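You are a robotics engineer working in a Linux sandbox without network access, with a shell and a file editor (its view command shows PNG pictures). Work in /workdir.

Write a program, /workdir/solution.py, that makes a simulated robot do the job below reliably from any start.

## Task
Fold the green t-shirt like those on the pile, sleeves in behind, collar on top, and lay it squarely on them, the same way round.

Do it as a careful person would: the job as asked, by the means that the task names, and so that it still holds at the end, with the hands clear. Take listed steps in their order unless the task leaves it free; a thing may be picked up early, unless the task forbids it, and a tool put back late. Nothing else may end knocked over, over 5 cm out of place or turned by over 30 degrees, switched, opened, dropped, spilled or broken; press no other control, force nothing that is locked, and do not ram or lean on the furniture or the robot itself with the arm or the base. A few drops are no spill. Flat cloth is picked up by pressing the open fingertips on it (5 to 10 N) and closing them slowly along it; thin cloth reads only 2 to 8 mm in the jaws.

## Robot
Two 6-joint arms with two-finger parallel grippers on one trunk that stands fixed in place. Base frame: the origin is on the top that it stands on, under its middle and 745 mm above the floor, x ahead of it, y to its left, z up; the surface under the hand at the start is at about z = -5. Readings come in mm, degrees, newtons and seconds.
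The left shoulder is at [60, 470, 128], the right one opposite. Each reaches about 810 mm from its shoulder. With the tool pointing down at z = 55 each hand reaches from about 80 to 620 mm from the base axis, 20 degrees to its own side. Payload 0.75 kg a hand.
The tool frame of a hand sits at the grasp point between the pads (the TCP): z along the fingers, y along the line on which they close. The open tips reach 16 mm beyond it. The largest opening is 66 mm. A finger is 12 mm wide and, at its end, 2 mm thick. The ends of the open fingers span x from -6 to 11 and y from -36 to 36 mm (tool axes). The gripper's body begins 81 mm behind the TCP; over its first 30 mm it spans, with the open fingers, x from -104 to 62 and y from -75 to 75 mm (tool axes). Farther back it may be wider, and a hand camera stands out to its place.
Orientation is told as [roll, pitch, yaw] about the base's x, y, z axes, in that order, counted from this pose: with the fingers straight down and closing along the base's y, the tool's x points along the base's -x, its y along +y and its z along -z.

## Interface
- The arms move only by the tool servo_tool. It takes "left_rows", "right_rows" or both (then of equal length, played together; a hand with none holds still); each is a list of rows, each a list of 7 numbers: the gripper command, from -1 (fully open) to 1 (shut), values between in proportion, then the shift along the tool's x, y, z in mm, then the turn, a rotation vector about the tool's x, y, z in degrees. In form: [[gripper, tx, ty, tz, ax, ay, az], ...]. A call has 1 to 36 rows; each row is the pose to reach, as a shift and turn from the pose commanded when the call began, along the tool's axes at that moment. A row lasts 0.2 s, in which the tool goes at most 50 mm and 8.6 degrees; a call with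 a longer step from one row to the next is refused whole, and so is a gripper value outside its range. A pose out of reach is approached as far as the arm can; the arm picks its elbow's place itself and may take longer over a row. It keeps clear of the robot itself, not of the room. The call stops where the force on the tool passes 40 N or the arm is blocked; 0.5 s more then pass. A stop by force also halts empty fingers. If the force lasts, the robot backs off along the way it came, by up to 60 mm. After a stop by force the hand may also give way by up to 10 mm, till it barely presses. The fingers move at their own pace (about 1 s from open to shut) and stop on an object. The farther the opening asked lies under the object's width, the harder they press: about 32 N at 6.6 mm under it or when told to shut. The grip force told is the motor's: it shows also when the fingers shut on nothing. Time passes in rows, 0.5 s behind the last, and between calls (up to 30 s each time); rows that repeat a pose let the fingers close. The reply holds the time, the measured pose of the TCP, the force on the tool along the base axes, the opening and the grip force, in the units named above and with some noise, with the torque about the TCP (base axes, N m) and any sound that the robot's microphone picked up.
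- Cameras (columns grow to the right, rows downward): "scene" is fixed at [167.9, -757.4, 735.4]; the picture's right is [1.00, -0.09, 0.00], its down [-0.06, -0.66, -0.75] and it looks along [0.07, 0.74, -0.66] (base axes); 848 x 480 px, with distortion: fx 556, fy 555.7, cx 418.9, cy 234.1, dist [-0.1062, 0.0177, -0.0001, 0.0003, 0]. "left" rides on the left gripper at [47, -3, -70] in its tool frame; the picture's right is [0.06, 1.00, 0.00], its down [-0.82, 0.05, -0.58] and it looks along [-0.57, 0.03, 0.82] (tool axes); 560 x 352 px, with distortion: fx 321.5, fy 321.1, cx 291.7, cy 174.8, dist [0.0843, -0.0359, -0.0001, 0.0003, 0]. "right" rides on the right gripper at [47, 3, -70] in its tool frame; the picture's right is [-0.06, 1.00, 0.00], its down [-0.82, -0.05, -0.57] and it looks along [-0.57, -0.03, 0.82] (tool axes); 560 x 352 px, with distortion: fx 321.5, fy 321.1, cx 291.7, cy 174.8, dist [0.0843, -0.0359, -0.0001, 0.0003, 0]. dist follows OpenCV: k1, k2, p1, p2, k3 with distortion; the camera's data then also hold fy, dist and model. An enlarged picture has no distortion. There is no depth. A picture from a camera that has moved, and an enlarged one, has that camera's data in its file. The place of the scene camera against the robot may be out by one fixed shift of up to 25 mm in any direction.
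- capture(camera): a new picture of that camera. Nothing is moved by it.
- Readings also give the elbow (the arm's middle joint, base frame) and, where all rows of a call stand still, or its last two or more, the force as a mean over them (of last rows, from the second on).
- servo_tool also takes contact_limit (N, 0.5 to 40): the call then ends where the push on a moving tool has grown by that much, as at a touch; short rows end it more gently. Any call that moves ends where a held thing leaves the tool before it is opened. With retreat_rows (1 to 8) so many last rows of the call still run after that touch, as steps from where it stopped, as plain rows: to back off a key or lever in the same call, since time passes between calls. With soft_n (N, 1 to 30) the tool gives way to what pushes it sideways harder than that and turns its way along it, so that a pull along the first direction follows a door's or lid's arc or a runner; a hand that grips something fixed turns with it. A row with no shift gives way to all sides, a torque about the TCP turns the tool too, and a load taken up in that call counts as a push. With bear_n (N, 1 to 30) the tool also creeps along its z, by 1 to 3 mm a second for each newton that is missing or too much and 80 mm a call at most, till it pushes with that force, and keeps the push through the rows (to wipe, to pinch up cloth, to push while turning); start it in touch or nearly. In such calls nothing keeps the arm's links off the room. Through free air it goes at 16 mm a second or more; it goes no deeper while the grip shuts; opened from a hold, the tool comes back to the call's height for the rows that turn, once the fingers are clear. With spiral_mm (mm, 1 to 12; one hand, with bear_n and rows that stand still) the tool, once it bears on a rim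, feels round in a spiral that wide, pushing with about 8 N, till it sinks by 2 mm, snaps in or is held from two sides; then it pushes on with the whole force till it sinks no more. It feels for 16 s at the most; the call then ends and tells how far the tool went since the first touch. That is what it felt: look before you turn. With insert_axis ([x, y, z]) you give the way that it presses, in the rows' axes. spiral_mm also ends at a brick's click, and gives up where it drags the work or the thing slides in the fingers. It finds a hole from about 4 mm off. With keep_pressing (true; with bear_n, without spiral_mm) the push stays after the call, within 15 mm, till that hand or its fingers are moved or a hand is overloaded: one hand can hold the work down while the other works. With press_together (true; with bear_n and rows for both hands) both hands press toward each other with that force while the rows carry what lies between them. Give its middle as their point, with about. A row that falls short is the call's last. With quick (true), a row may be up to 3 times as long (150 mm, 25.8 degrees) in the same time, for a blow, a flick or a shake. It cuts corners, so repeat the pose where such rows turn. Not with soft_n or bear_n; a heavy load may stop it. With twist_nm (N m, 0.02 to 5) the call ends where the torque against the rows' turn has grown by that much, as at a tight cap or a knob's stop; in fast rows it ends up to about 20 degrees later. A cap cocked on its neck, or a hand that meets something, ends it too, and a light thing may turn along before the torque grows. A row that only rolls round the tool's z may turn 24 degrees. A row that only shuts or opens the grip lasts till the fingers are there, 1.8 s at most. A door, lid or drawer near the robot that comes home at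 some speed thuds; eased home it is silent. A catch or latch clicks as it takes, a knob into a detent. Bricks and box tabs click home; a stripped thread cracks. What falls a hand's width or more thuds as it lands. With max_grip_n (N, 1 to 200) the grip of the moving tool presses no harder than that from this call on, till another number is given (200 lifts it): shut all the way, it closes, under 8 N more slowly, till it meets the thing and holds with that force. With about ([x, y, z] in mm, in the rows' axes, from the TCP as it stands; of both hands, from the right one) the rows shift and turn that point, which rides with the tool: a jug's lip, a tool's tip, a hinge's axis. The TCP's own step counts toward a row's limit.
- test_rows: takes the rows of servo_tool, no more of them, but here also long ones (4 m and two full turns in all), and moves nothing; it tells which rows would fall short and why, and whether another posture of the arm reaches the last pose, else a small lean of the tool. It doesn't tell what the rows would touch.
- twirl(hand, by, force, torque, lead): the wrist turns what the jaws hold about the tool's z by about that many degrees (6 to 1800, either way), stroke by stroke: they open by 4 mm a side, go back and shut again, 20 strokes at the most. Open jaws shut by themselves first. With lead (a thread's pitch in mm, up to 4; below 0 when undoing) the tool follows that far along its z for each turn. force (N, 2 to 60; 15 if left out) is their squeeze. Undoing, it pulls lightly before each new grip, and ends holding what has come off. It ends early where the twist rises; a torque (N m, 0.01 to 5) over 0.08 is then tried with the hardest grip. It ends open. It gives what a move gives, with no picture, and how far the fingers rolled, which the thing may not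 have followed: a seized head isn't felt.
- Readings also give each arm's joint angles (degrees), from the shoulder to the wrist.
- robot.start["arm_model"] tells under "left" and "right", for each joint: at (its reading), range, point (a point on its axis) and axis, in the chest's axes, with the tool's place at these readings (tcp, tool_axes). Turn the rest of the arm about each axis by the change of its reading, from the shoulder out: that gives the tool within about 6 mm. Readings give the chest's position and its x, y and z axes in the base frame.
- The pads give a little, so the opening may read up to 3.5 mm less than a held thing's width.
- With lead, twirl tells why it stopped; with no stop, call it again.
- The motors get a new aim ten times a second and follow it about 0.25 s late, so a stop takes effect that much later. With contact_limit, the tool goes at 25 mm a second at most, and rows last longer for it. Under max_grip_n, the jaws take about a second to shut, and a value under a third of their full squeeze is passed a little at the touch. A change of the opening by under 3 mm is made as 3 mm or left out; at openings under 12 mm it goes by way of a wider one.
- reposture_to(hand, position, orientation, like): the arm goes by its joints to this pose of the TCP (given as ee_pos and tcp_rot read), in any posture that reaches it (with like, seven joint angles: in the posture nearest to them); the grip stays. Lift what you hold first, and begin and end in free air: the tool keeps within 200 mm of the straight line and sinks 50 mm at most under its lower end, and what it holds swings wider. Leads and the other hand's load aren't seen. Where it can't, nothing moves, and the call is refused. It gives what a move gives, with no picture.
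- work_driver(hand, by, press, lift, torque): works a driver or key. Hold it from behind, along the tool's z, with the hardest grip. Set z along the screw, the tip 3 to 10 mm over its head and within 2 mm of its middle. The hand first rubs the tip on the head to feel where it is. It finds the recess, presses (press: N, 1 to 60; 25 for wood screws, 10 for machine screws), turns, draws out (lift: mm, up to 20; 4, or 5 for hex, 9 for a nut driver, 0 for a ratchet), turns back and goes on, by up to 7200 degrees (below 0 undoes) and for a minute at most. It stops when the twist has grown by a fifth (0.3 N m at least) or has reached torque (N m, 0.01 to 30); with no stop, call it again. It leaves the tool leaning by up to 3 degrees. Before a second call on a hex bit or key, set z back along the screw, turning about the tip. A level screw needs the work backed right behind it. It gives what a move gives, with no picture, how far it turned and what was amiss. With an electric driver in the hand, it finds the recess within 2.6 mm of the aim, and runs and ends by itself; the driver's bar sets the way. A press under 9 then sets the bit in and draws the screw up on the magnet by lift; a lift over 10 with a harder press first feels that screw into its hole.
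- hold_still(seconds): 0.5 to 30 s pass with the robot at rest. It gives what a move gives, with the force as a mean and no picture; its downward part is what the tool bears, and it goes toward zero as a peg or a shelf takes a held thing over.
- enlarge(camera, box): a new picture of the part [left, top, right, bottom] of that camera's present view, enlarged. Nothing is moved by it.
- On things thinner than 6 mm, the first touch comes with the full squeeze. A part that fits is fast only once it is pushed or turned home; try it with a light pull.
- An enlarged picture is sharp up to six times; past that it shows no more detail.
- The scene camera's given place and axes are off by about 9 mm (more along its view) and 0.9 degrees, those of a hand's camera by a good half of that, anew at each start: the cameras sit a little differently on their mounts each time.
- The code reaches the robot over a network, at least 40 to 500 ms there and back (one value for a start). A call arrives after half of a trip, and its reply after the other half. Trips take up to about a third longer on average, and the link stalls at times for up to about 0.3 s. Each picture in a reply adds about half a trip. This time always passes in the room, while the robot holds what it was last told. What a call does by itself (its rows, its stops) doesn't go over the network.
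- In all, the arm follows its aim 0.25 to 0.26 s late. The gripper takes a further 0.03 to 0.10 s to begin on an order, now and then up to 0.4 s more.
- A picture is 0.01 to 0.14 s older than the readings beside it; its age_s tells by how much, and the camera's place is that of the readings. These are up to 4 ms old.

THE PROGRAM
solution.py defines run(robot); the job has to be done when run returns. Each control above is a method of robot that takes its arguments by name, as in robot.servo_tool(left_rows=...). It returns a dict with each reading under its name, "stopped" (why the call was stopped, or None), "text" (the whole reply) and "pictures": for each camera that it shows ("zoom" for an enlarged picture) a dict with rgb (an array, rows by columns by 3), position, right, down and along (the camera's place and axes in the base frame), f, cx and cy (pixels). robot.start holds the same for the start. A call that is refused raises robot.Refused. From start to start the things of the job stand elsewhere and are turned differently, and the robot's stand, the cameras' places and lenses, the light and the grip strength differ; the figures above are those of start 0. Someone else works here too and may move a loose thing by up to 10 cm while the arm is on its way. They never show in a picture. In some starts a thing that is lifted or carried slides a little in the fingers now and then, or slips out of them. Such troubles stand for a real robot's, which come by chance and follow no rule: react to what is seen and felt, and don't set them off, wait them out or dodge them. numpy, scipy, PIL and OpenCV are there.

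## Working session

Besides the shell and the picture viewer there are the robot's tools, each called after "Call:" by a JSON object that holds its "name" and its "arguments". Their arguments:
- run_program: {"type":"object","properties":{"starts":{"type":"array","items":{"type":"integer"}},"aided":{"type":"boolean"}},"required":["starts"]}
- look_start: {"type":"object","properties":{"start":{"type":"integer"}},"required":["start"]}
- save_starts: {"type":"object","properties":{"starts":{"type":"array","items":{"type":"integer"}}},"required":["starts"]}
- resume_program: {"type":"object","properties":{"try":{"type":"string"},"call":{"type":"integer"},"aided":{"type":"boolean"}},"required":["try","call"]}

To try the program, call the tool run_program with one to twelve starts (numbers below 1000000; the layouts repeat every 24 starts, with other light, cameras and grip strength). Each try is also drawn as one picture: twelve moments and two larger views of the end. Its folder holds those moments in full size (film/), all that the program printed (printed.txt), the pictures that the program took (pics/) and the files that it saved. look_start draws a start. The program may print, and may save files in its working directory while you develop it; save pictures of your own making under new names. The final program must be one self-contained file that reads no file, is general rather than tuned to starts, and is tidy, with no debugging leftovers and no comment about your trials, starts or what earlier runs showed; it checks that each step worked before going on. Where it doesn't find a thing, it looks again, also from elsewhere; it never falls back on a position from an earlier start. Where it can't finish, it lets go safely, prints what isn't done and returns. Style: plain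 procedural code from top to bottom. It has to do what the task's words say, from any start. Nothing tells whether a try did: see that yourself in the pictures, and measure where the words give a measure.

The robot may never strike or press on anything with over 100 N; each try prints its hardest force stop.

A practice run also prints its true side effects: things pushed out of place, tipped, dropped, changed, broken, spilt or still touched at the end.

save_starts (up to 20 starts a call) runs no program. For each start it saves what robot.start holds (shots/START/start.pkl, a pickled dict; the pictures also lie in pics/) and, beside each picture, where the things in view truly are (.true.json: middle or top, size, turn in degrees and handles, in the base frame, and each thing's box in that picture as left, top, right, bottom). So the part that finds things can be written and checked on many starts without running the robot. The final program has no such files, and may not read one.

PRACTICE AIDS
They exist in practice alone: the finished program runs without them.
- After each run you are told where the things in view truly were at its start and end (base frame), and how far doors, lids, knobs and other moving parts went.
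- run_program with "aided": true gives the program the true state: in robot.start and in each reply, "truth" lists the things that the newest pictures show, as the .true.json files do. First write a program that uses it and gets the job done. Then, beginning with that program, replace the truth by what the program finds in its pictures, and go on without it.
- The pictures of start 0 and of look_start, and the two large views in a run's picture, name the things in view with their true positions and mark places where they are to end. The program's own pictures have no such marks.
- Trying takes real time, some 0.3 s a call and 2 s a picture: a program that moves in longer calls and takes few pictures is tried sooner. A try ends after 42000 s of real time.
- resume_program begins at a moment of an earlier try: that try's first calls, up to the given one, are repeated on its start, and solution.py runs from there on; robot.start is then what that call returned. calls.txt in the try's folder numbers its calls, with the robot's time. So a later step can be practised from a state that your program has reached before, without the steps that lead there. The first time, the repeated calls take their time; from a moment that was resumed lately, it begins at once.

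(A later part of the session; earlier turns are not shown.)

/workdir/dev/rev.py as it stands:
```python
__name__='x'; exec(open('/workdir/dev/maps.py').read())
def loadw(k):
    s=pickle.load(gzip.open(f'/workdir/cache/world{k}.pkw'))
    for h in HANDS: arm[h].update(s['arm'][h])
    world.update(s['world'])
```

```bash
cd /workdir; cat src/e_survey.py; cat src/d_cam.py; cat dev/dbg.py; cat dev/mock.py
```

```text
# ---------------------------------------------------------------- survey and calibration

EGG_HEIGHT = 35.5  # of the print on the pile, over the table
EGGS_BELOW_MIDDLE = 63.0
PILE_SIZE = np.array([229.0, 189.0])
PILE_HEIGHT = 38.0


def wake_up(robot):
    link.update(robot=robot, reply=robot.start)
    world["obstacles"].update(walls=(distance_to(np.abs(GRID[..., 0]) > 460), 2000), things=(np.zeros(GRID.shape[:2]), 150))
    for hand in HANDS:
        picture = robot.start["pictures"][hand]
        tcp, axes = tool_pose(hand, read_joints(hand))
        arm[hand]["mount"] = axes.T @ (picture["position"] - tcp), axes.T @ camera_axes(picture)
        arm[hand].update(aim=chain(read_joints(hand))[2:], q=read_joints(hand), lead=np.zeros(6), unsure=True)
    for hand in HANDS:
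        tuck(hand)


def look_around(shift):
    """Pictures of the table all round the robot's middle. A shift gives other views."""
    pictures = []
    for hand in HANDS:
        for swing in range(-20, 161, 30):
            out = heading(-SIDE[hand] * (swing - shift))
            foot = SHOULDER[hand][:2]
            reach = 330 if 60 < swing < 120 else 470
            pictures += look_from(hand, above(foot + 260 * out, 540 - 7 * shift), above(foot + reach * out), 160)
        tuck(hand)
        own = [picture for picture in pictures if picture["hand"] == hand]
        if len(own) < 3:
            raise Trouble(f"the {hand} hand cannot look around")
        balance_white(hand, own)
        arm[hand]["fingers"] = find_fingers(own)
    return pictures


def calibrate(near):
    """Find the errors of both arms and their cameras from many views of the pile's print. Gives its eggs, or None."""
    views = []
    for hand in HANDS:
        toward, wanted = bearing(SHOULDER[hand] - near), len(views) + 10
        for k in range(60):
            swing, slant, distance, roll = (k * np.array([0.618, 0.414, 0.732, 0.11])) % 1
            eye = near + (260 + 220 * distance + 4 * k) * (rot_z(toward + 150 * swing - 75) @ rot_y(12 + 33 * slant))[:, 2]
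            q = viewing_posture(hand, eye, near, 160 - 320 * roll)
            if q is not None:
                sight = np.c_[np.linspace(tool_pose(hand, q)[0], near, 20), np.full(20, 25)]
                if gap(sight, MAST_BALLS) > 0 and go_to(hand, q, rest=5):
                    views += prints_near([take_picture(hand)], near, 150)
            if len(views) >= wanted:
                break
        tuck(hand)
    return fit_arms(views) if len(views) > 5 else None


def fit_arms(views):
    size = len(SPREAD)

    def misfit(x):
        fix = dict(zip(HANDS, x[:2 * size].reshape(2, size) * SPREAD))
        errors = [project(picture, x[2 * size:].reshape(3, 3), fix[picture["hand"]]) - eggs for picture, eggs in views]
        errors = np.ravel(errors) / 0.25
        return np.r_[errors / (1 + (errors / 3) ** 2) ** 0.25, x[:2 * size]]

    eggs = np.median([back_project(picture, eggs, EGG_HEIGHT) for picture, eggs in views], axis=0)
    fit = least_squares(misfit, np.r_[np.zeros(2 * size), eggs.ravel()], max_nfev=60)
    errors = np.abs(fit.fun[:-2 * size]).reshape(len(views), -1).mean(axis=1)
    log("calib", [p["hand"][0] for p, _ in views], errors, fit.x, fit.nfev)  #DBG
    if np.median(errors) > 2.5:
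        return None
    for hand, fix in zip(HANDS, fit.x[:2 * size].reshape(2, size) * SPREAD):
        arm[hand]["q"] = arm[hand]["q"] + (fix - arm[hand]["fix"])[JOINTS]
        arm[hand]["fix"] = fix
    eggs = fit.x[2 * size:].reshape(3, 3)
    world["table"] = eggs[:, 2].mean() - EGG_HEIGHT
    return eggs


def set_pile(eggs):
    """Note where the pile lies, from the eggs of its print. Its angle is the way that the collar points."""
    angle = bearing(eggs[2] - eggs[0]) + 90
    world["pile"] = eggs[:, :2].mean(axis=0) + EGGS_BELOW_MIDDLE * heading(angle), angle
    world["obstacles"]["pile"] = distance_to(pile_cells(0)), PILE_HEIGHT + 10


def over_pile(points, margin=0):
    return np.all(np.abs(seen_from(points, *world["pile"])) < PILE_SIZE / 2 + margin, axis=-1)


def pile_cells(margin):
    return over_pile(GRID, margin)


def free_top():
    return world["top"] & ~pile_cells(8)


def long_edges(cells, brown, plain, slope):
    """The table's free edge, where the floor begins, and the edge opposite: outward direction and distances."""
    change = np.dstack(np.gradient(ndimage.gaussian_filter(brown.astype(float) - plain, 1.5)))
    border = ndimage.binary_dilation(brown, iterations=3) & ndimage.binary_dilation(plain, iterations=3)
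    lines = []
    for out in map(heading, np.arange(0, 360, 0.5)):
        votes = np.bincount(np.maximum(cells[border] @ out / 4, 0).astype(int), change[border] @ out)[1:]
        lines += [(votes.max(), 4.0 * votes.argmax() + 4, out)] if len(votes) else []
    _, front, out = max(lines, key=lambda line: line[0])
    usable = ~ndimage.binary_dilation(brown, iterations=8) & np.isfinite(slope[..., 0])
    lines = []
    for back in map(heading, bearing(-out) + np.arange(-2, 2.1, 0.5)):
        band = (cells[usable] @ back / 4).astype(int)
        bands = np.arange(25, band.max())
        steps = np.array(ndimage.median(-slope[usable] @ back, band, bands))
        steps *= np.minimum(np.bincount(np.maximum(band, 0))[bands] / 100, 1) ** 2
        first = np.argmax(steps > min(0.035, 0.6 * steps.max()))
        lines.append((steps[first:first + 5].max(), 4.0 * (bands[first] + steps[first:first + 5].argmax()), back))
    return [(front, out), max(lines, key=lambda line: line[0])[1:]]


def map_table(pictures):
    """Note where the table is bare, and where walls and other things stand."""
    cells = GRID[::2, ::2]
    colours, slopes = [], []
    for hand in HANDS:
        own = [picture for picture in pictures if picture["hand"] == hand]
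        views = [on_map(picture, np.log(cv2.GaussianBlur(picture["rgb"].astype(np.float32), (0, 0), 2) + 5),
                        above(cells)) for picture in own]
        nearby = np.vstack([colour[shown & (norm(cells) < 330)] for colour, shown in views])
        white = np.median(nearby[nearby.sum(axis=1) > np.percentile(nearby.sum(axis=1), 70)], axis=0)
        for colour, shown in views:
            colours.append(np.ma.array(colour - white, mask=np.dstack([~shown] * 3)))
            slope = np.dstack(np.gradient(cv2.GaussianBlur(colour.mean(axis=-1), (0, 0), 1.5)))
            slopes.append(np.ma.array(slope, mask=np.dstack([~ndimage.binary_erosion(shown, iterations=4)] * 2)))
    red, green, blue = np.ma.median(np.ma.stack(colours), axis=0).filled(np.nan).transpose(2, 0, 1)
    brown, leafy = red - blue > 0.13, green - red > 0.12
    bare = ~brown & ~leafy & (green > -0.95)
    top, walls = np.ones(GRID.shape[:2], bool), np.zeros(GRID.shape[:2], bool)
    edges = long_edges(cells, brown, bare, np.ma.stack(slopes).mean(axis=0).filled(np.nan))
    log("edges", edges, edges[0][0] + edges[1][0]); DBG["e"] = cells, brown, np.ma.stack(slopes).mean(axis=0).filled(np.nan), edges  #DBG
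    for distance, out in edges:
        top &= GRID @ out < distance - 4
        if brown[(np.abs(cells @ out - distance - 70) < 50) & np.isfinite(red)].mean() < 0.6:
            walls |= GRID @ out > distance
    bare, cloth, shown = (np.kron(mask, np.ones((2, 2), bool)) for mask in (bare, leafy & (red < -0.7), np.isfinite(red)))
    feet = (norm(GRID) < 58) | ((np.abs(GRID[..., 0]) < 166) & (np.abs(np.abs(GRID[..., 1]) - 470) < 108))
    shirt = ndimage.binary_fill_holes(largest_part(cloth & top & (norm(GRID) < 650) & ~pile_cells(20)))
    known = distance_to(shirt | feet | pile_cells(10)) < 30
    things = without_specks(top & shown & ~bare & ~known, 12)
    world["top"] = top & (shown | known) & ~feet & (distance_to(things) > 4)
    world["obstacles"].update(walls=(distance_to(walls), 2000), things=(np.maximum(distance_to(things) - 22, 0), 150))
    return shirt


def survey():
    """Find the pile, calibrate the arms on it and map the table. Gives a place at which to look for the shirt."""
    for shift in (0, 10, 20):
        pictures = look_around(shift)
        seen = [back_project(picture, eggs, EGG_HEIGHT)[1] for picture in pictures for eggs in find_eggs(picture)]
        eggs = calibrate(min(seen, key=lambda place: norm(seen - place).sum())) if seen else None
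        if eggs is not None:
            set_pile(eggs)
            heap = map_table(pictures)
            return GRID[heap if heap.any() else world["top"]].mean(axis=0)
    raise Trouble("the pile of folded shirts is not to be seen")


# ---------------------------------------------------------------- cameras

CELL, EXTENT = 2.0, 900.0
AXIS = np.arange(-EXTENT, EXTENT, CELL, dtype=np.float32)
GRID = np.stack(np.meshgrid(AXIS, AXIS, indexing="ij"), axis=-1)


def at(grid, points):
    """The values of a map of the table at some places."""
    index = np.clip(np.rint((np.asarray(points)[..., :2] + EXTENT) / CELL).astype(int), 0, len(AXIS) - 1)
    return grid[index[..., 0], index[..., 1]]


def distance_to(mask):
    return np.minimum(cv2.distanceTransform((~mask).astype(np.uint8), cv2.DIST_L2, 5), EXTENT) * CELL


def depth_in(mask):
    """How far each cell lies inside a mask; below zero outside it."""
    return distance_to(~mask) - distance_to(mask)


def without_specks(mask, radius):
    return distance_to(distance_to(~mask) > radius) <= radius


def largest_part(mask):
    labels, count = ndimage.label(mask)
    return labels == np.bincount(labels.ravel())[1:].argmax() + 1 if count else mask


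def above(points, height=0.0):
    """Places on the map, raised to a height over the table."""
    return joined(points[..., :2], np.add(world["table"], height)[..., None])


def camera_axes(picture):
    return np.c_[picture["right"], picture["down"], picture["along"]]


def camera_pose(picture, fix=None):
    """Where the hand's camera truly was for a picture."""
    hand, q = picture["hand"], picture["joints"]
    fix = arm[hand]["fix"] if fix is None else fix
    read_tcp, read_axes = chain(q)[2:]
    tcp, axes = tool_pose(hand, q + fix[JOINTS], fix)
    change = axes @ read_axes.T
    place = tcp + change @ (picture["position"] - SHOULDER[hand] - read_tcp) + axes @ fix[LENS_SHIFT]
    return place, change @ camera_axes(picture) @ rot_by(fix[LENS_TURN])


def project(picture, points, fix=None):
    """Pixels (column, row) at which points show; far outside the picture for those out of view."""
    fix = arm[picture["hand"]]["fix"] if fix is None else fix
    place, axes = camera_pose(picture, fix)
    local = (points - place) @ axes
    flat = local[..., :2] / np.maximum(local[..., 2:], 1.0)
    r2 = np.minimum((flat ** 2).sum(axis=-1, keepdims=True), 1.5)
    flat = flat * (1 + picture["dist"][0] * r2 + picture["dist"][1] * r2 ** 2) * (1 + fix[FOCUS])
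    return flat * [picture["f"], picture["fy"]] + [picture["cx"], picture["cy"]]


def back_project(picture, pixels, height):
    """Where the rays through some pixels meet a level over the table."""
    lens = np.array([[picture["f"], 0, picture["cx"]], [0, picture["fy"], picture["cy"]], [0, 0, 1]])
    flat = cv2.undistortPoints(np.asarray(pixels, float)[None], lens, np.asarray(picture["dist"]))[:, 0]
    place, axes = camera_pose(picture)
    rays = np.c_[flat, np.ones(len(flat))] @ axes.T
    return place + rays * (world["table"] + height - place[2]) / rays[:, 2:]


def sample(image, pixels):
    return cv2.remap(image, pixels.astype(np.float32), None, cv2.INTER_LINEAR)


def tinted(rgb, gains):
    return np.clip(rgb * gains, 0, 255).astype(np.uint8)


def balance_white(hand, pictures):
    """Take the colour cast out of a hand's pictures, these and all later ones. The table is their lightest part."""
    pixels = np.vstack([picture["rgb"][::4, ::4].reshape(-1, 3) for picture in pictures])
    pixels = pixels[pixels.max(axis=1) < 254]
    white = np.median(pixels[pixels[:, 2] >= np.percentile(pixels[:, 2], 85)], axis=0)
    arm[hand]["gains"] = arm[hand]["gains"] * white.mean() / white
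    for picture in pictures:
        picture["rgb"] = tinted(picture["rgb"], white.mean() / white)


def take_picture(hand):
    picture = dict(link["robot"].capture(camera=hand)["pictures"][hand], hand=hand, joints=read_joints(hand))
    picture["rgb"] = tinted(picture["rgb"], arm[hand]["gains"])
    picture["robot"] = np.vstack([MAST_BALLS, arm_balls(hand, true_joints(hand))[2:11],
                                  arm_balls(OTHER[hand], true_joints(OTHER[hand]))[2:]])
    log_picture(picture)  #DBG
    return picture


def find_fingers(pictures):
    """The pixels that a hand's open fingers cover: those that stay dark in its pictures."""
    light = np.percentile([picture["rgb"].mean(axis=-1) for picture in pictures], 75, axis=0)
    dark = ndimage.binary_opening(light < 0.55 * np.percentile(light, 85), iterations=2)
    labels, mask = ndimage.label(dark)[0], np.zeros(dark.shape, np.uint8)
    rows, columns = dark.shape
    for column in (3, columns - 4):
        finger = labels == np.bincount(labels[:, column], minlength=2)[1:].argmax() + 1
        outline = np.vstack([np.argwhere(finger)[:, ::-1], [column, rows]])
        cv2.fillPoly(mask, [cv2.convexHull(outline.astype(np.int32))], 1)
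    return cv2.dilate(mask, np.ones((15, 15)))


def in_view(picture):
    """The pixels of a picture that no part of the robot covers."""
    if "free" not in picture:
        covered = arm[picture["hand"]]["fingers"].copy()
        place, axes = camera_pose(picture)
        for ball in picture["robot"]:
            ray = unit(ball[:3] - place)
            if ray @ axes[:, 2] > 0.4:
                across = unit(np.cross(ray, axes[:, 1]))
                rim = np.array([ball[:3] + ball[3] * rot_by(ray * angle) @ across for angle in range(0, 360, 30)])
                cv2.fillPoly(covered, [project(picture, rim).astype(np.int32)], 1)
        picture["free"] = 1 - covered
    return picture["free"]


def on_map(picture, image, points):
    """An image that belongs to a picture as it shows at some points, and which of them are in view."""
    pixels = project(picture, points)
    return sample(image, pixels), sample(in_view(picture) * 255, pixels) == 255


def viewing_posture(hand, eye, target, roll):
    """A clear posture in which the camera looks at a target from a place, or from as near it as it gets."""
    offset, mount = arm[hand]["mount"]
    home = SHOULDER[hand] + np.r_[unit((target - SHOULDER[hand])[:2]) * 300, 250]
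    for share in np.linspace(0, 0.8, 9):
        place = eye + (home - eye) * share
        along = unit(target - place)
        right = unit(np.cross(rot_z(np.arange(0, 360, 15))[..., 0], along))
        axes = joined(right[..., None], np.cross(along, right)[..., None], along[:, None]) @ mount.T
        q = solve(hand, place - axes @ offset, axes)
        q = q[(q[:, 4] > 25) & (np.abs(q[:, 3]) < 100) & (clearance(hand, q) > 30)]
        if len(q):
            return q[np.abs(q[:, 5] - roll).argmin()]
    return None


def look_from(hand, eye, target, roll):
    """A list with the picture from that place, or an empty one if the hand cannot get there."""
    q = viewing_posture(hand, eye, target, roll)
    return [take_picture(hand)] if q is not None and go_to(hand, q, rest=4) else []


def greenness(rgb):
    soft = cv2.GaussianBlur(rgb.astype(np.float32), (0, 0), 0.8) + 8
    return np.log(soft[..., 1] / np.maximum(soft[..., 0], soft[..., 2]))


def find_eggs(picture):
    """For each print in a picture, the pixels of its three eggs: orange, white and blue."""
    rgb = picture["rgb"]
    green = greenness(rgb)
    if (green > 0.12).sum() < 300:
        return []
    red = cv2.GaussianBlur(rgb[..., 0].astype(np.float32), (0, 0), 0.8)
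    cloth = np.percentile(red[green > 0.12], 40)
    for contrast in (1.6, 1.4, 1.9):
        light = (red > cloth * contrast + 8).astype(np.uint8)
        _, labels, stats, middles = cv2.connectedComponentsWithStats(light)
        outside = cv2.dilate(light, np.ones((3, 3))) == 0
        ovals = []
        for i in np.flatnonzero((stats[:, 4] > 60) & (stats[:, 4] < 9000)):
            blob = labels == i
            ring = (cv2.dilate(blob.astype(np.uint8), np.ones((7, 7))) > 0) & outside
            ellipse = 4 * np.pi * np.sqrt(abs(np.linalg.det(np.cov(np.argwhere(blob).T))))
            cut = blob[[0, -1]].any() or blob[:, [0, -1]].any()
            if not cut and ring.any() and (green[ring] > 0.05).mean() > 0.93 and stats[i, 4] > 0.975 * ellipse:
                colour = rgb[blob].mean(axis=0)
                ovals.append((colour[2] / colour[0], stats[i, 4], *middles[i]))
        prints = []
        for trio in map(np.array, itertools.combinations(sorted(ovals), 3)):
            tints, areas, eggs = trio[:, 0], trio[:, 1], trio[:, 2:]
            span = norm(eggs[0] - eggs[2])
            if (areas.min() > 0.5 * areas.max() and tints[2] > 1.15 * tints[0]
                    and norm(eggs[0] + eggs[2] - 2 * eggs[1]) < 0.25 * span and 1.4 < span / np.sqrt(np.median(areas)) < 3.6):
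                prints.append(eggs)
        if prints:
            return prints
    return []


def prints_near(pictures, place, within):
    """Pairs of a picture and the eggs of a print that it shows near a place."""
    return [(picture, eggs) for picture in pictures for eggs in find_eggs(picture)
            if norm(back_project(picture, eggs, 45)[1, :2] - place[:2]) < within]


import os, pickle, time, copy
np.set_printoptions(precision=1, suppress=True, linewidth=200)
IN_RUN = "_start" in os.getcwd() or "/runs/" in os.getcwd()
START = int("".join(itertools.takewhile(str.isdigit, os.getcwd().split("start")[-1]))) if IN_RUN else -1
DBG = {"n": 0, "t": time.time(), "calls": 0}
def log(*a):
    if IN_RUN:
        with open("log.txt", "a") as f: print(*a, file=f)
    else: print(*a)
def truth(name="green t-shirt"):
    ts = [x for x in DBG.get("truth") or [] if x["name"] == name]
    return max(ts, key=lambda x: x["centre"][2]) if ts else None
def log_reply(tag, hands):
    r = link["reply"]; now = time.time()
    import sys
    tag = sys._getframe(2).f_code.co_name
    extra = [l for l in r["text"].split("\n") if l and not l.startswith(("time_s", "left_", "right_", "chest", "stops so far", "left joints", "right joints"))]
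    for h in hands:
        p = tool_pose(h, arm[h]["q"])[0]; m = tool_pose(h, true_joints(h))[0]
        log(f"  #{DBG['calls']} {tag} t={r['time_s']:.1f} {h[0]} {p} err {m-p} F {r[h+'_wrist_force']} w {r[h+'_width']} g {r[h+'_gripper_force']} real {now-DBG['t']:.0f}")
        with open("joints.txt", "a") as f: print(DBG["calls"], tag, h, *np.round(np.r_[arm[h]["q"], true_joints(h)], 2), file=f)
    if extra: log("   >>", extra)
    DBG["t"] = now
def log_picture(p):
    DBG["n"] += 1; p["id"] = DBG["n"]; p["truth"] = DBG.get("truth")
    pickle.dump(p, open(f"p{DBG['n']:03d}.pkl", "wb"))
def save_state(name, **extra):
    if not IN_RUN: return
    def slim(v):
        if isinstance(v, dict): return v["id"] if "rgb" in v and "id" in v else {k: slim(x) for k, x in v.items()}
        if isinstance(v, list): return [slim(x) for x in v]
        return v
    import gzip
    pickle.dump(dict(arm=arm, world=world, calls=DBG["calls"], time=link["reply"]["time_s"], truth=DBG.get("truth"), **slim(extra)), gzip.open(f"state_{DBG['calls']:03d}_{name}.pkz", "wb", 1))
    log(f"STATE {name} call {DBG['calls']} t={link['reply']['time_s']} pic {DBG['n']} {time.strftime('%H:%M:%S')}", {k: v for k, v in (truth() or {}).items() if k in ("own_corners", "neck", "lies_open", "top_z")})
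class Spy:
    def __init__(self, robot): self._r = robot; DBG["truth"] = robot.start.get("truth")
    def __getattr__(self, k):
        v = getattr(self._r, k)
        if k in ("start", "Refused"): return v
        def f(**kw):
            DBG["calls"] += 1
            r = v(**kw)
            if r.get("truth"): DBG["truth"] = r["truth"]
            return r
        return f


def guarded(f):
    def run(robot):
        try: f(Spy(robot))
        except Exception:
            import traceback; log("CRASH", traceback.format_exc())
    return run


def restore(robot, path):
    import gzip
    s = pickle.load(gzip.open(path)); link.update(robot=robot, reply=robot.start); world.update(s["world"]); DBG["calls"] = s["calls"]
    for h in HANDS: arm[h].update(s["arm"][h])
    return s
def log_fit():
    t, p = truth(), truth("folded green t-shirt")
    if t and p:
        o, a = np.array(p["centre"][:2]), p["yaw"] + 90; a += 180 * (abs(wrap(a - world["pile"][1])) > 90)
        log("TRUE corners", seen_from(np.array(t["corners"])[:, :2], o, a).round().tolist(), "neck", seen_from(np.array(t["neck"][:2]), o, a).round(), "top", t["top_z"] - p["foot_top_z"][1], "pile", p["centre"], p["yaw"])


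# dry run of solution.py on a mock robot: python3 dev/mock.py RUNDIR [lie x,y,angle]
import sys, importlib.util, numpy as np, cv2, pickle, gzip, glob, time
from scipy.spatial.transform import Rotation
spec=importlib.util.spec_from_file_location('S','/workdir/solution.py'); S=importlib.util.module_from_spec(spec); spec.loader.exec_module(S)
class Mock:
    class Refused(Exception): pass
    def __init__(s,d):
        s.d=d; st=pickle.load(gzip.open(sorted(glob.glob(f'/workdir/runs/{d}/state_*.pkz'))[0])); s.st=st
        s.q={h:S.TUCKED.copy() for h in S.HANDS}; s.w={h:66. for h in S.HANDS}; s.t=0
        s.p=pickle.load(open(f'/workdir/runs/{d}/p001.pkl','rb')); s.held={}
        g=np.stack(np.meshgrid(np.arange(0,427,3.),np.arange(-240,241,3.)),-1).reshape(-1,2); s.uv=g[S.inside(S.PATTERN.astype(np.float32),g)>=0]
        s.ink=np.min([S.norm((s.uv-(263,y))*[.75,1]) for y in (-41,0,41)],0)<16
        s.start=s.reply()
    def lay(s,lie,up=False): s.xy=S.on_table(s.uv,np.array(lie,float)); s.up=np.full(len(s.uv),up); s.z=np.zeros(len(s.uv))
    def reply(s):
        r=dict(stopped=None,text='',time_s=s.t,pictures={})
        for h in S.HANDS:
            m=-S.SIDE[h]; r[h+'_joint angles']=np.insert(s.floor(h)*[m,1,1,m,1,m],2,0).tolist(); r[h+'_width']=s.w[h]; r[h+'_wrist_force']=[0,0,0]; r[h+'_gripper_force']=30*(s.w[h]<5)
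        return r
    def ik(s,h,tcp,axes):
        f=S.arm[h]['fix']; R=S.JOINT_RANGE; S.arm[h]['fix']=0*f; S.JOINT_RANGE=R+[-12,12]; q=S.solve(h,tcp+S.SHOULDER[h],axes); S.arm[h]['fix']=f; S.JOINT_RANGE=R; assert np.isfinite(q[0]); return q
    def reposture_to(s,hand,position,orientation,like): return s.reply()
    def floor(s,h):
        t,a=S.chain(s.q[h])[2:]; d=S.world['table']+3-s.tip(h)[2]
        return s.ik(h,t+[0,0,d],a) if d>0 else s.q[h]
    def tip(s,h): t,a=S.tool_pose(h,s.q[h]+S.arm[h]['fix'][:6]); return t+a@S.TIP
    def servo_tool(s,quick=False,left_rows=None,right_rows=None,**kw):
        k=3 if quick else 1; rel={}
        for h,rows in (('left',left_rows),('right',right_rows)):
            if not rows: continue
            assert len(rows)<=36; o,f=S.chain(s.q[h]-S.sag(s.q[h]))[2:]; last=np.zeros(7)
            for r in map(np.array,rows):
                if S.norm(r[1:4]-last[1:4])>50*k or S.norm(S.turn_of(S.rot_by(last[4:]).T@S.rot_by(r[4:])))>8.6*k or abs(r[0])>1: raise s.Refused(f'{r} {last}')
                last=r; q=s.ik(h,o+f@r[1:4],f@S.rot_by(r[4:])); s.q[h]=q+S.sag(q); w=(1-r[0])*33
                if w<1 and h not in s.held and s.w[h]>1 and S.norm(s.xy-s.tip(h)[:2]).min()<10: s.held[h]=[s.tip(h)]
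                if h in s.held: s.held[h].append(s.tip(h))
                if w>5 and h in s.held: rel[h]=np.array(s.held.pop(h))
                s.w[h]=3. if h in s.held else w
        s.t+=.5+.2*len(left_rows or right_rows)
        if rel: s.cloth(list(rel.values()))
        return s.reply()
    def cloth(s,ways):
        a=np.array([w[0,:2] for w in ways]); b=np.array([w[-1,:2] for w in ways]); top=max(w[:,2].max() for w in ways)
        if top<45 or top>100:
            if len(ways)==2 and 350<S.norm(a[0]-a[1])<395:
                n=S.unit(a[0]-a[1])[::-1]*[1,-1]; n*=np.sign((a[0]-s.xy.mean(0))@n)
                for o,d in ((n,a[0]@n+10),(-n,168-a[0]@n)): m=s.xy@o>d; s.xy=S.turned_over(s.xy,(S.bearing(o),d)); s.z[m]=-1
            if top>380 and len(ways)==2 and S.norm(a[0]-a[1])<160:
                s.xy=S.placed(s.uv-(400,0),b.mean(0),S.bearing(ways[0][-3,:2]-ways[0][-8,:2])); s.z[:]=0; return
            if len(ways)==2 and S.norm(a[0]-a[1])<160 and s.z.min()>-2:
                n=S.unit(a[0]-a[1])[::-1]*[1,-1]; n*=np.sign((a[0]-s.xy[s.ink].mean(0))@n); m=s.xy@n>a[0]@n; s.xy=S.turned_over(s.xy,(S.bearing(n),a[0]@n))+20*n; s.z[m]=-2
            if len(ways)==2: s.xy=S.placed(s.xy-a.mean(0),b.mean(0),S.bearing(b[1]-b[0])-S.bearing(a[1]-a[0]))
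            elif 100<top<200 and S.norm(b[0]-S.world['pile'][0])<150: s.xy=S.placed(s.xy-a[0],b[0],S.world['pile'][1]-S.bearing(s.xy.mean(0)-a[0]))
            elif top<45: s.xy=S.placed(s.xy-a[0],b[0],S.DBG['plan']['steps'][-1,2]-S.DBG['plan']['steps'][0,2])
            else: s.xy=s.xy+b[0]-a[0]
        else:
            out=S.unit(a.mean(0)-b.mean(0)); d=(s.xy-(a+b).mean(0)/2)@out; m=d>0
            s.xy[m]-=2*d[m,None]*out; s.up[m]^=True; s.z[m]=2*s.z.max()+1-s.z[m]
    def capture(s,camera):
        h=camera; off,mount=s.st['arm'][h]['mount']; t,a=S.chain(s.q[h])[2:]; c=a@mount
        p={k:s.p[k] for k in ('f','fy','cx','cy','dist')}; p.update(position=t+S.SHOULDER[h]+a@off,right=c[:,0],down=c[:,1],along=c[:,2])
        tex=np.full(S.GRID.shape[:2]+(3,),200,np.uint8); i=np.argsort(s.z); ij=((s.xy[i]+S.EXTENT)/S.CELL).astype(int).clip(0,898); col=np.where((s.ink&s.up)[i,None],np.array([(150,190,240),(230,230,220),(240,150,60)])[np.digitize(s.uv[i,1],(-20,20))],[50,110,60])
        for z in np.unique(s.z):
            k=s.z[i]==z
            for d in ((0,0),(0,1),(1,0),(1,1)): tex[ij[k,0]+d[0],ij[k,1]+d[1]]=col[k]
        px=np.stack(np.meshgrid(np.arange(560.),np.arange(352.)),-1).reshape(-1,2); pp=dict(p,hand=h,joints=s.q[h])
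        rgb=S.at(tex,S.back_project(pp,px,3)); w=S.back_project(pp,px,36); l=S.seen_from(w[:,:2],*s.st['world']['pile'])
        rgb[np.all(np.abs(l)<S.PILE_SIZE/2,1)]=(50,110,60)
        for y,c in ((41,(240,150,60)),(0,(230,230,220)),(-41,(150,190,240))): rgb[S.norm((l-(-63,y))*[.75,1])<16]=c
        p['rgb']=rgb.reshape(352,560,3); r=s.reply(); r['pictures']={h:p}; return r
if __name__=='__main__':
    m=Mock(sys.argv[1]); m.lay(eval(sys.argv[2]),True)
    def survey(robot=m):
        S.link.update(robot=robot,reply=robot.start); S.world.update(m.st['world']); o=S.world['obstacles']; S.world['obstacles']=o if isinstance(o,dict) else dict(zip(('walls','things','pile'),o+[(S.distance_to(S.pile_cells(0)),48)]))
        for h in S.HANDS: S.arm[h].update(m.st['arm'][h]); S.arm[h].update(q=S.true_joints(h),unsure=True,opening=66)
        return m.xy.mean(0)
    S.survey=survey; S.wake_up=lambda r:0
    for a in sys.argv[3:]: exec(a,S.__dict__)
    t=time.time(); S.run(m); print('real',time.time()-t,'sim',m.t)
```

```bash
cd /workdir; export OMP_NUM_THREADS=1; time timeout 500 python3 dev/ideal.py all "range(1)" 2>&1 | cut -c1-260
```

```text
12 shake(55,0,3s) stretch2(55,-79,2s) again(10,-31,1s) shake(55,0,1s) FAILED {mast: 13, lpinch: 5, r: 4, all: 2} OPTION shoulders 1 None OPTION left side 1 None OPTION collar 1 None
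3 shake(55,0,4s) stretch2(10,-5,3s) again(55,42,2s) shake(55,0,1s) FAILED {l: 22, lpinch: 6, all: 6, arms: 4, r: 2} OPTION shoulders 1 None OPTION right side 1 None OPTION collar 1 None
18 shake(40,0,3s) stretch2(10,-4,3s) again(55,41,2s) shake(40,0,1s) FAILED {l: 14, r: 7, all: 5, lpinch: 5, arms: 4} OPTION shoulders 1 None OPTION right side 1 None OPTION collar 1 None
15 shake(55,0,3s) stretch2(30,-25,2s) again(20,-28,2s) shake(55,0,2s) FAILED {l: 45, mast: 19, all: 12, lpinch: 5, r: 4, arms: 1} OPTION shoulders 1 None OPTION left side 1 None OPTION collar 1 None
Traceback (most recent call last):
  File "/workdir/dev/ideal.py", line 68, in <module>
    if os.fork()==0: list(map(job,K[i::2])); os._exit(0)
                     ~~~~^^^^^^^^^^^^^^^^^^
  File "/workdir/dev/ideal.py", line 60, in job
    load(k); ims=[] if len(sys.argv)>3 else None; r=[chain_(k,s,ims) for s in eval(sys.argv[2])]
    ~~~~^^^
  File "/workdir/dev/ideal.py", line 7, in load
    d=sorted(f for f in glob.glob(f'/workdir/runs/*_start{k}') if glob.glob(f+'/state_*_shirt.pkz'))[-1].split('/')[-1]; state(d,'shirt',0); o=world['obstacles']
      ~~~~~~~~~~~~~~~~~~~~~~~~~~~~~~~~~~~~~~~~~~~~~~~~~~~~~~~~~~~~~~~~~~~~~~~~~~~~~~~~~~~~~~~~~~~~~~^^^^
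IndexError: list index out of range
25 shake(85,0,3s) stretch2(30,62,3s) again(55,72,5s) shoulders(70,-19,3s) sides(40,31,7s) in(20,0,0s) onto(10,0,1s)
32 shake(40,0,3s) stretch2(20,68,2s) again(55,62,6s) shoulders(30,60,5s) sides(20,53,7s) in(0,0,0s) onto(20,0,1s)
35 shake(55,0,3s) stretch2(55,66,3s) again(30,74,5s) shoulders(55,36,3s) sides(40,37,2s) in(30,0,0s) onto(10,0,1s)
40 shake(70,0,3s) stretch2(40,47,3s) again(40,47,7s) shoulders(55,20,4s) sides(20,40,2s) in(20,0,0s) onto(10,0,0s)
44 shake(40,0,3s) stretch2(30,29,3s) again(70,30,5s) shoulders(70,-40,2s) sides(40,-7,5s) in(30,0,0s) onto(70,0,1s)
47 shake(40,0,4s) stretch2(40,-20,3s) again(55,39,2s) shoulders(70,-56,2s) sides(40,-34,6s) in(30,0,0s) onto(70,0,2s)
1 shake(85,0,3s) stretch2(30,67,3s) again(30,79,7s) shoulders(55,33,6s) sides(40,28,15s) in(30,0,0s) onto(10,0,1s)
4 shake(40,0,3s) stretch2(20,73,3s) again(20,77,3s) shoulders(55,24,4s) sides(40,46,7s) in(30,0,0s) onto(10,0,1s)
6 shake(85,0,3s) stretch2(30,82,3s) again(30,81,13s) shoulders(30,71,10s) sides(10,63,6s) in(20,0,0s) onto(30,0,0s)
9 shake(55,0,3s) stretch2(30,68,3s) again(30,78,5s) shoulders(55,17,3s) sides(40,25,4s) in(20,0,0s) onto(10,0,1s)
19 shake(55,0,3s) stretch2(0,83,3s) again(10,79,16s) shoulders(30,76,13s) sides(10,64,11s) in(10,0,0s) onto(55,0,1s)
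real	5m8.663s
user	5m25.385s
sys	0m2.311s
```

```bash
cd /workdir; cat src/b_arm.py src/c_move.py; cat dev/ld.py; ls runs | tail -30; df -h . | tail -1; free -m
```

```text
# ---------------------------------------------------------------- arm model

SHOULDER = {hand: np.array([60.0, 470.0 * SIDE[hand], 128.0]) for hand in HANDS}
UPPER_ARM, ELBOW_BEND, FOREARM, TOOL_LENGTH = 305.94, 11.31, 300.0, 199.7
JOINT_RANGE = np.array([[-168, 168], [-98, 66], [24, 168], [-165, 165], [12, 119], [-166, 166]], float)
DOWN = np.diag([-1.0, 1.0, -1.0])
TUCKED = np.array([0.0, -45.0, 120.0, 0.0, 95.0, 0.0])
OPEN, SHUT = 66.0, 0.0
# Balls (x, y, z, radius) that cover the hand, in tool axes, and the robot's mast.
HAND_BALLS = np.array([[0, 0, -150, 34], [-88, 0, -122, 36], [41, 0, -95, 24], [0, 52, -92, 32], [0, -52, -92, 32],
                       [0, 36, -50, 29], [0, -36, -50, 29], [2, 33, 0, 12], [2, -33, 0, 12]], float)
MAST_BALLS = np.array([[0, 0, 32, 54], [-170, 0, 630, 35], [-110, 0, 675, 75]]
                      + [[4 - 164 * t, 0, 90 + 490 * t, 23] for t in np.linspace(0, 1, 24)])
# What is calibrated for each arm, and how far off each figure is likely to be.
JOINTS, LENS_TURN, LENS_SHIFT, FOOT_TURN, FOOT_SHIFT, FOCUS = (
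    slice(0, 6), slice(6, 9), slice(9, 12), slice(12, 15), slice(15, 18), 18)
SPREAD = np.array([1, .2, .4, 2.5, 2, 2.2, .3, .3, .3, 5, 5, 5, .2, .2, .01, 2, 2, 2, .004])

arm = {hand: {"fix": np.zeros(len(SPREAD)), "opening": OPEN, "touch": 3.5, "gains": np.ones(3)} for hand in HANDS}
world = {"table": -5.0, "obstacles": {}}
link = {}


def reading(hand, name):
    return np.array(link["reply"][f"{hand}_{name}"], float)


def read_joints(hand):
    mirror = -SIDE[hand]
    return np.delete(reading(hand, "joint angles"), 2) * [mirror, 1, 1, mirror, 1, mirror]


def true_joints(hand):
    return read_joints(hand) + arm[hand]["fix"][JOINTS]


def chain(q):
    """Elbow, wrist, TCP and tool axes of an ideal arm, from its shoulder."""
    swing = rot_z(q[..., 0])
    elbow = (swing @ rot_y(q[..., 1] + ELBOW_BEND))[..., 2] * UPPER_ARM
    forearm = swing @ rot_y(q[..., 1] + q[..., 2])
    wrist = elbow + forearm[..., 2] * FOREARM
    axes = forearm @ rot_z(q[..., 3]) @ rot_y(q[..., 4]) @ rot_z(q[..., 5])
    return elbow, wrist, wrist + axes[..., 2] * TOOL_LENGTH, axes


def tool_pose(hand, q, fix=None):
    fix = arm[hand]["fix"] if fix is None else fix
    foot = rot_by(fix[FOOT_TURN])
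    tcp, axes = chain(q)[2:]
    return SHOULDER[hand] + fix[FOOT_SHIFT] + tcp @ foot.T, foot @ axes


def solve(hand, tcp, axes):
    """The joint angles that put the tool at a pose; not a number where it is out of reach."""
    fix = arm[hand]["fix"]
    foot = rot_by(fix[FOOT_TURN])
    wrist = (tcp - axes[..., 2] * TOOL_LENGTH - SHOULDER[hand] - fix[FOOT_SHIFT]) @ foot
    cos = np.clip((norm(wrist) ** 2 - UPPER_ARM ** 2 - FOREARM ** 2) / (2 * UPPER_ARM * FOREARM), -1, 1)
    swing, bend = bearing(wrist), np.degrees(np.arccos(cos))
    lift = np.degrees(np.arccos(wrist[..., 2] / norm(wrist))) - bearing(FOREARM * heading(bend) + (UPPER_ARM, 0))
    rest = inverse(foot @ rot_z(swing) @ rot_y(lift + bend)) @ axes
    q = np.stack([swing, lift - ELBOW_BEND, bend + ELBOW_BEND, bearing(rest[..., 2]),
                  np.degrees(np.arccos(rest[..., 2, 2].clip(-1, 1))), -bearing(-rest[..., 2, :])], axis=-1)
    return np.where(np.all(q == q.clip(*JOINT_RANGE.T), axis=-1, keepdims=True), q, np.nan)


def arm_balls(hand, q):
    """Balls that cover an arm: two for its foot, six for the upper arm, seven for the forearm, then the hand."""
    *points, axes = chain(q)
    elbow, wrist, tcp = (point[..., None, :] for point in points)
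    t = np.linspace(0, 1, 7)[:, None]
    middles = np.concatenate([0 * tcp + [[0, 0, -100], [-148, 0, -85]], elbow * t[:-1], elbow + (wrist - elbow) * t,
                              tcp + HAND_BALLS[:, :3] @ inverse(axes)], axis=-2)
    radii = np.r_[117, 76, 55, 35, 35, 35, 35, 45, 55, 45, 32, 32, 38, 38, 36, HAND_BALLS[:, 3]]
    return joined(middles + SHOULDER[hand], radii[:, None])


def gap(a, b):
    """The least distance between two sets of balls."""
    squares = (norm(a[..., :3]) ** 2)[..., None] + (norm(b[..., :3]) ** 2)[..., None, :] - 2 * a[..., :3] @ inverse(b[..., :3])
    return ((np.sqrt(squares + 1e-6) - b[..., None, :, 3]).min(axis=-1) - a[..., 3]).min(axis=-1)


def clearance(hand, q, other=None):
    """The least distance from the arm to the mast, its own foot, the room and the other arm."""
    least, reached = np.full(q.shape[:-1], -np.inf), np.isfinite(q[..., 0])
    balls = arm_balls(hand, q[reached])
    moving = balls[:, 4:]
    height, radii = moving[..., 2] - world["table"], moving[..., 3]
    gaps = [gap(moving, MAST_BALLS), gap(balls[:, 14:], balls[:, :6]), (height - radii)[:, :-4].min(axis=1)]
    if other is not None:
        gaps.append(gap(moving, arm_balls(OTHER[hand], other)))
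    for distance, top in world["obstacles"].values():
        room = np.hypot(at(distance, moving), np.maximum(height - top, 0)) - radii
        gaps.append((room if top > 60 else room[:, :-4]).min(axis=1))
    least[reached] = np.min(gaps, axis=0)
    return least


# ---------------------------------------------------------------- moving

STICTION = np.array([0.25, 0.25, 0.45, 0.2, 0.1, 0.25])  # by how much each joint stops short of its aim


def sag(q):
    """By how much the joints give under the arm's weight."""
    elbow, wrist, tcp = (point[:2] @ heading(q[0]) / 500 for point in chain(q)[:3])
    return np.array([0, 0.7 * tcp, 0.8 * (tcp - elbow), 0, 0.6 * (tcp - wrist), 0])


def settle_aim(hand):
    """Give the arm an absolute aim where it stands, from which later rows count."""
    q = true_joints(hand)
    tcp, axes = chain(read_joints(hand) - sag(q))[2:]
    try:
        link["reply"] = link["robot"].reposture_to(
            hand=hand, position=(tcp + SHOULDER[hand]).tolist(), like=reading(hand, "joint angles").tolist(),
            orientation=Rotation.from_matrix(axes @ DOWN).as_euler("xyz", degrees=True).tolist())
    except link["robot"].Refused:
        log("sync refused")  #DBG
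        return
    arm[hand].update(aim=(tcp, axes), q=q, lead=np.zeros(6), unsure=False)
    log_reply("sync", [hand])  #DBG


def rows_for(hand, path):
    """The rows for a path, with the aim and the joints' lead that they end with."""
    (origin, frame), last, lead = (arm[hand][key] for key in ("aim", "q", "lead"))
    rows, turn = [], np.zeros(3)
    for q, opening in path:
        lead, last = np.clip(lead + (q - last) / 2, -STICTION, STICTION), q
        tcp, axes = chain(q - arm[hand]["fix"][JOINTS] - sag(q) + lead)[2:]
        short = turn_of(frame.T @ axes)
        turn = min((short, short - 360 * unit(short)), key=lambda choice: norm(choice - turn))
        rows.append(np.r_[1 - 2 * opening / OPEN, frame.T @ (tcp - origin), turn].tolist())
    return rows, (tcp, axes), lead


def drive(paths, **options):
    """Play rows of (joint angles, opening) for one or both hands. True if all of them were reached."""
    count = max(len(path) for path in paths.values())
    paths = {hand: path + [path[-1]] * (count - len(path)) for hand, path in paths.items()}
    first = 0
    while first < count:
        turns = np.max([norm(np.array(rows_for(hand, path[first:first + 36])[0])[:, 4:]) for hand, path in paths.items()], axis=0)
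        last = first + next((i for i, turn in enumerate(turns) if turn > 175), len(turns))
        plans = {hand: rows_for(hand, path[first:last]) for hand, path in paths.items()}
        reply = link["reply"] = link["robot"].servo_tool(**{f"{hand}_rows": plans[hand][0] for hand in paths}, **options)
        reached = not reply["stopped"] and "out of reach" not in reply["text"]
        for hand, (_, aim, lead) in plans.items():
            q, opening = paths[hand][last - 1]
            arm[hand].update(aim=aim, q=q, lead=lead, opening=opening)
            if not reached:
                arm[hand].update(aim=chain(read_joints(hand))[2:], q=true_joints(hand), unsure=True)
        log_reply("drive", list(paths))  #DBG
        if not reached:
            return False
        first = last
    return True


def joint_steps(begin, end, pace=1.0):
    """Postures from one to another, so close together that each makes a row."""
    for count in itertools.count(max(1, int(np.abs(end - begin).max() / (10 * pace)))):
        steps = np.linspace(begin, end, count + 1)
        tcp, axes = chain(steps)[2:]
        if norm(np.diff(tcp, axis=0)).max() < 42 * pace and norm(turn_of(inverse(axes[:-1]) @ axes[1:])).max() < 7.5 * pace:
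            return list(steps[1:])


def route(hand, goal):
    """Postures by which the empty hand gets to a goal without touching anything, or None."""
    begin, other = arm[hand]["q"], arm[OTHER[hand]]["q"]
    margin = min(20, clearance(hand, begin, other) - 2, clearance(hand, goal, other) - 2)
    lowest = min(world["table"] + 120, *(tool_pose(hand, q)[0][2] - 5 for q in (begin, goal)))

    def drawn_in(q, share, scatter):
        q = np.r_[q[0], (q + (TUCKED - q) * share)[1:5], q[5]] + scatter * DICE.normal(size=6)
        return q.clip(*(JOINT_RANGE + (4, -4)).T) if scatter else q

    plain = [(0, 0), (.3, 0), (0, .3), (.3, .3), (.6, 0), (0, .6), (.6, .6), (1, .3), (.3, 1), (1, 1)]
    detours = [(*shares, 0) for shares in plain] + list(DICE.uniform(0, [0.7, 0.7, 30], (200, 3)))
    for leave, arrive, scatter in detours if clearance(hand, goal, other) > 4 else ():
        stops = [begin, drawn_in(begin, leave, scatter), drawn_in(goal, arrive, scatter), goal]
        legs = [(a, b) for a, b in zip(stops, stops[1:]) if norm(a - b) > 0]
        way = np.vstack([goal] + [np.linspace(a, b, 2 + int(np.abs(b - a).max() / 3)) for a, b in legs])
        if clearance(hand, way, other).min() > margin and tool_pose(hand, way)[0][:, 2].min() > lowest:
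            return [q for a, b in legs for q in joint_steps(a, b, pace=2.0) + [b]] + [goal]
    return None


def go_to(hand, goal, opening=OPEN, rest=0, make_room=True):
    """Move an empty hand through free air and let it rest for some rows. True if it got there."""
    if arm[hand]["unsure"]:
        settle_aim(hand)
    way = route(hand, goal)
    if way is None and make_room and arm[OTHER[hand]]["opening"] > SHUT and tuck(OTHER[hand]):
        way = route(hand, goal)
    return way is not None and drive({hand: [(q, opening) for q in way + [goal] * rest]}, quick=True)


def tuck(hand):
    """Draw an arm in over its own foot, out of the other's way and view."""
    q = arm[hand]["q"]
    goal = np.r_[np.clip(q[0], -110, 110), TUCKED[1:5], q[5]]
    return norm(goal - q) < 5 or go_to(hand, goal, make_room=False)


import sys; sys.path.insert(0,'/workdir/dev')
import sol
from sol import *
from mont import mont
import gzip, glob
def pic(d,i): return pickle.load(open(f'/workdir/runs/{d}/p{i:03d}.pkl','rb'))
def state(d,name,k=-1):
    s=pickle.load(gzip.open(sorted(glob.glob(f'/workdir/runs/{d}/state_*_{name}.pkz'))[k]))
    for h in HANDS: arm[h].update(s['arm'][h])
    world.update(s['world'])
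    if isinstance(world['obstacles'],list): world['obstacles']=dict(zip(('walls','things','pile'),world['obstacles']))
    return s
def show(ims,cols,w=None,labels=None): cv2.imwrite('/workdir/v/m.png',mont([np.ascontiguousarray(i[...,::-1]) if i.ndim==3 else i for i in ims],cols,w,labels))
def topview(im): return np.ascontiguousarray(im[::-1,::-1])
def ortho(P,mid,half=320,res=1.6,h=5):
    a=np.arange(half,-half,-res); G=above(np.stack(np.meshgrid(a+mid[0],a+mid[1],indexing='ij'),-1),h)
    out=np.zeros(G.shape,np.uint8); best=np.full(G.shape[:2],1e9)
    for p in P:
        im,ok=on_map(p,p['rgb'],G); c=camera_pose(p)[0]; d=np.where(ok,norm(G[...,:2]-c[:2])+3*np.maximum(0,15-cv2.distanceTransform(ok.astype(np.uint8),cv2.DIST_L2,3))*10,2e9); m=d<best; out[m]=im[m]; best[m]=d[m]
    px=lambda p:(int((mid[1]+half-p[1])/res),int((mid[0]+half-p[0])/res))
    return out,px
def tr(s):
    t=[x for x in s['truth'] if x['name']=='green t-shirt']; return t[0] if t else None
def draw_state(d,k,half=320,res=1.6,line=False,name='shirt'):
    s=state(d,name,k); sh=s['shirt']; im,px=ortho([pic(d,i) for i in sh['pictures']],sh['middle'],half,res)
    if line: cv2.polylines(im,[np.array([px(p) for p in sh['outline']])],True,(255,0,255),1)
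    t=tr(s)
    if t:
        for c,p in zip('hHsSn',t['own_corners']+[t['neck']]): cv2.circle(im,px(p),2,(255,0,0),-1); cv2.putText(im,c,px(p),0,0.5,(255,0,0),1)
    return im,px,s
def nstates(d,name='shirt'): return len(glob.glob(f'/workdir/runs/{d}/state_*_{name}.pkz'))
def reshirt(d,k):
    s=state(d,'shirt',k); return shirt_in([pic(d,i) for i in s['shirt']['pictures']],free_top())[0]
def draw_lie(im,px,lie):
    for l,c in zip(layers_of(lie),itertools.cycle(((255,255,0),(0,255,255),(255,0,255)))): cv2.polylines(im,[np.array([px(p) for p in l])],True,c,1)
def cached(pat): 
    for f in sorted(glob.glob(f'/workdir/cache/{pat}.pkz')):
        c=pickle.load(gzip.open(f)); m=c['shirt']['middle']; c['shirt']['area']=c['shirt']['mask'].sum()*4; c['px']=lambda p,m=m:(int((m[1]+320-p[1])/1.6),int((m[0]+320-p[0])/1.6)); yield c
def marks(c):
    im=c['im'].copy(); t=c['truth']
    for ch,p in zip('hHsSn',t['own_corners']+[t['neck']] if t else []): cv2.circle(im,c['px'](p),2,(255,0,0),-1); cv2.putText(im,ch,c['px'](p),0,0.5,(255,0,0),1)
    return im
018_start6
018_start7
018_start9
019_start2
020_start2
021_start2
022_start2
023_start2
024_start2
025_start2
026_start2
027_start2
028_start2
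029_start2
030_start2
031_start2
032_start2
033_start24
033_start25
033_start30
033_start32
033_start34
033_start35
033_start38
033_start40
033_start41
033_start44
033_start46
033_start47
034_start2
/dev/vda        252G   13G   69G  16% /
               total        used        free      shared  buff/cache   available
Mem:            3984         398        3258          13         570        3586
Swap:              0           0           0
```

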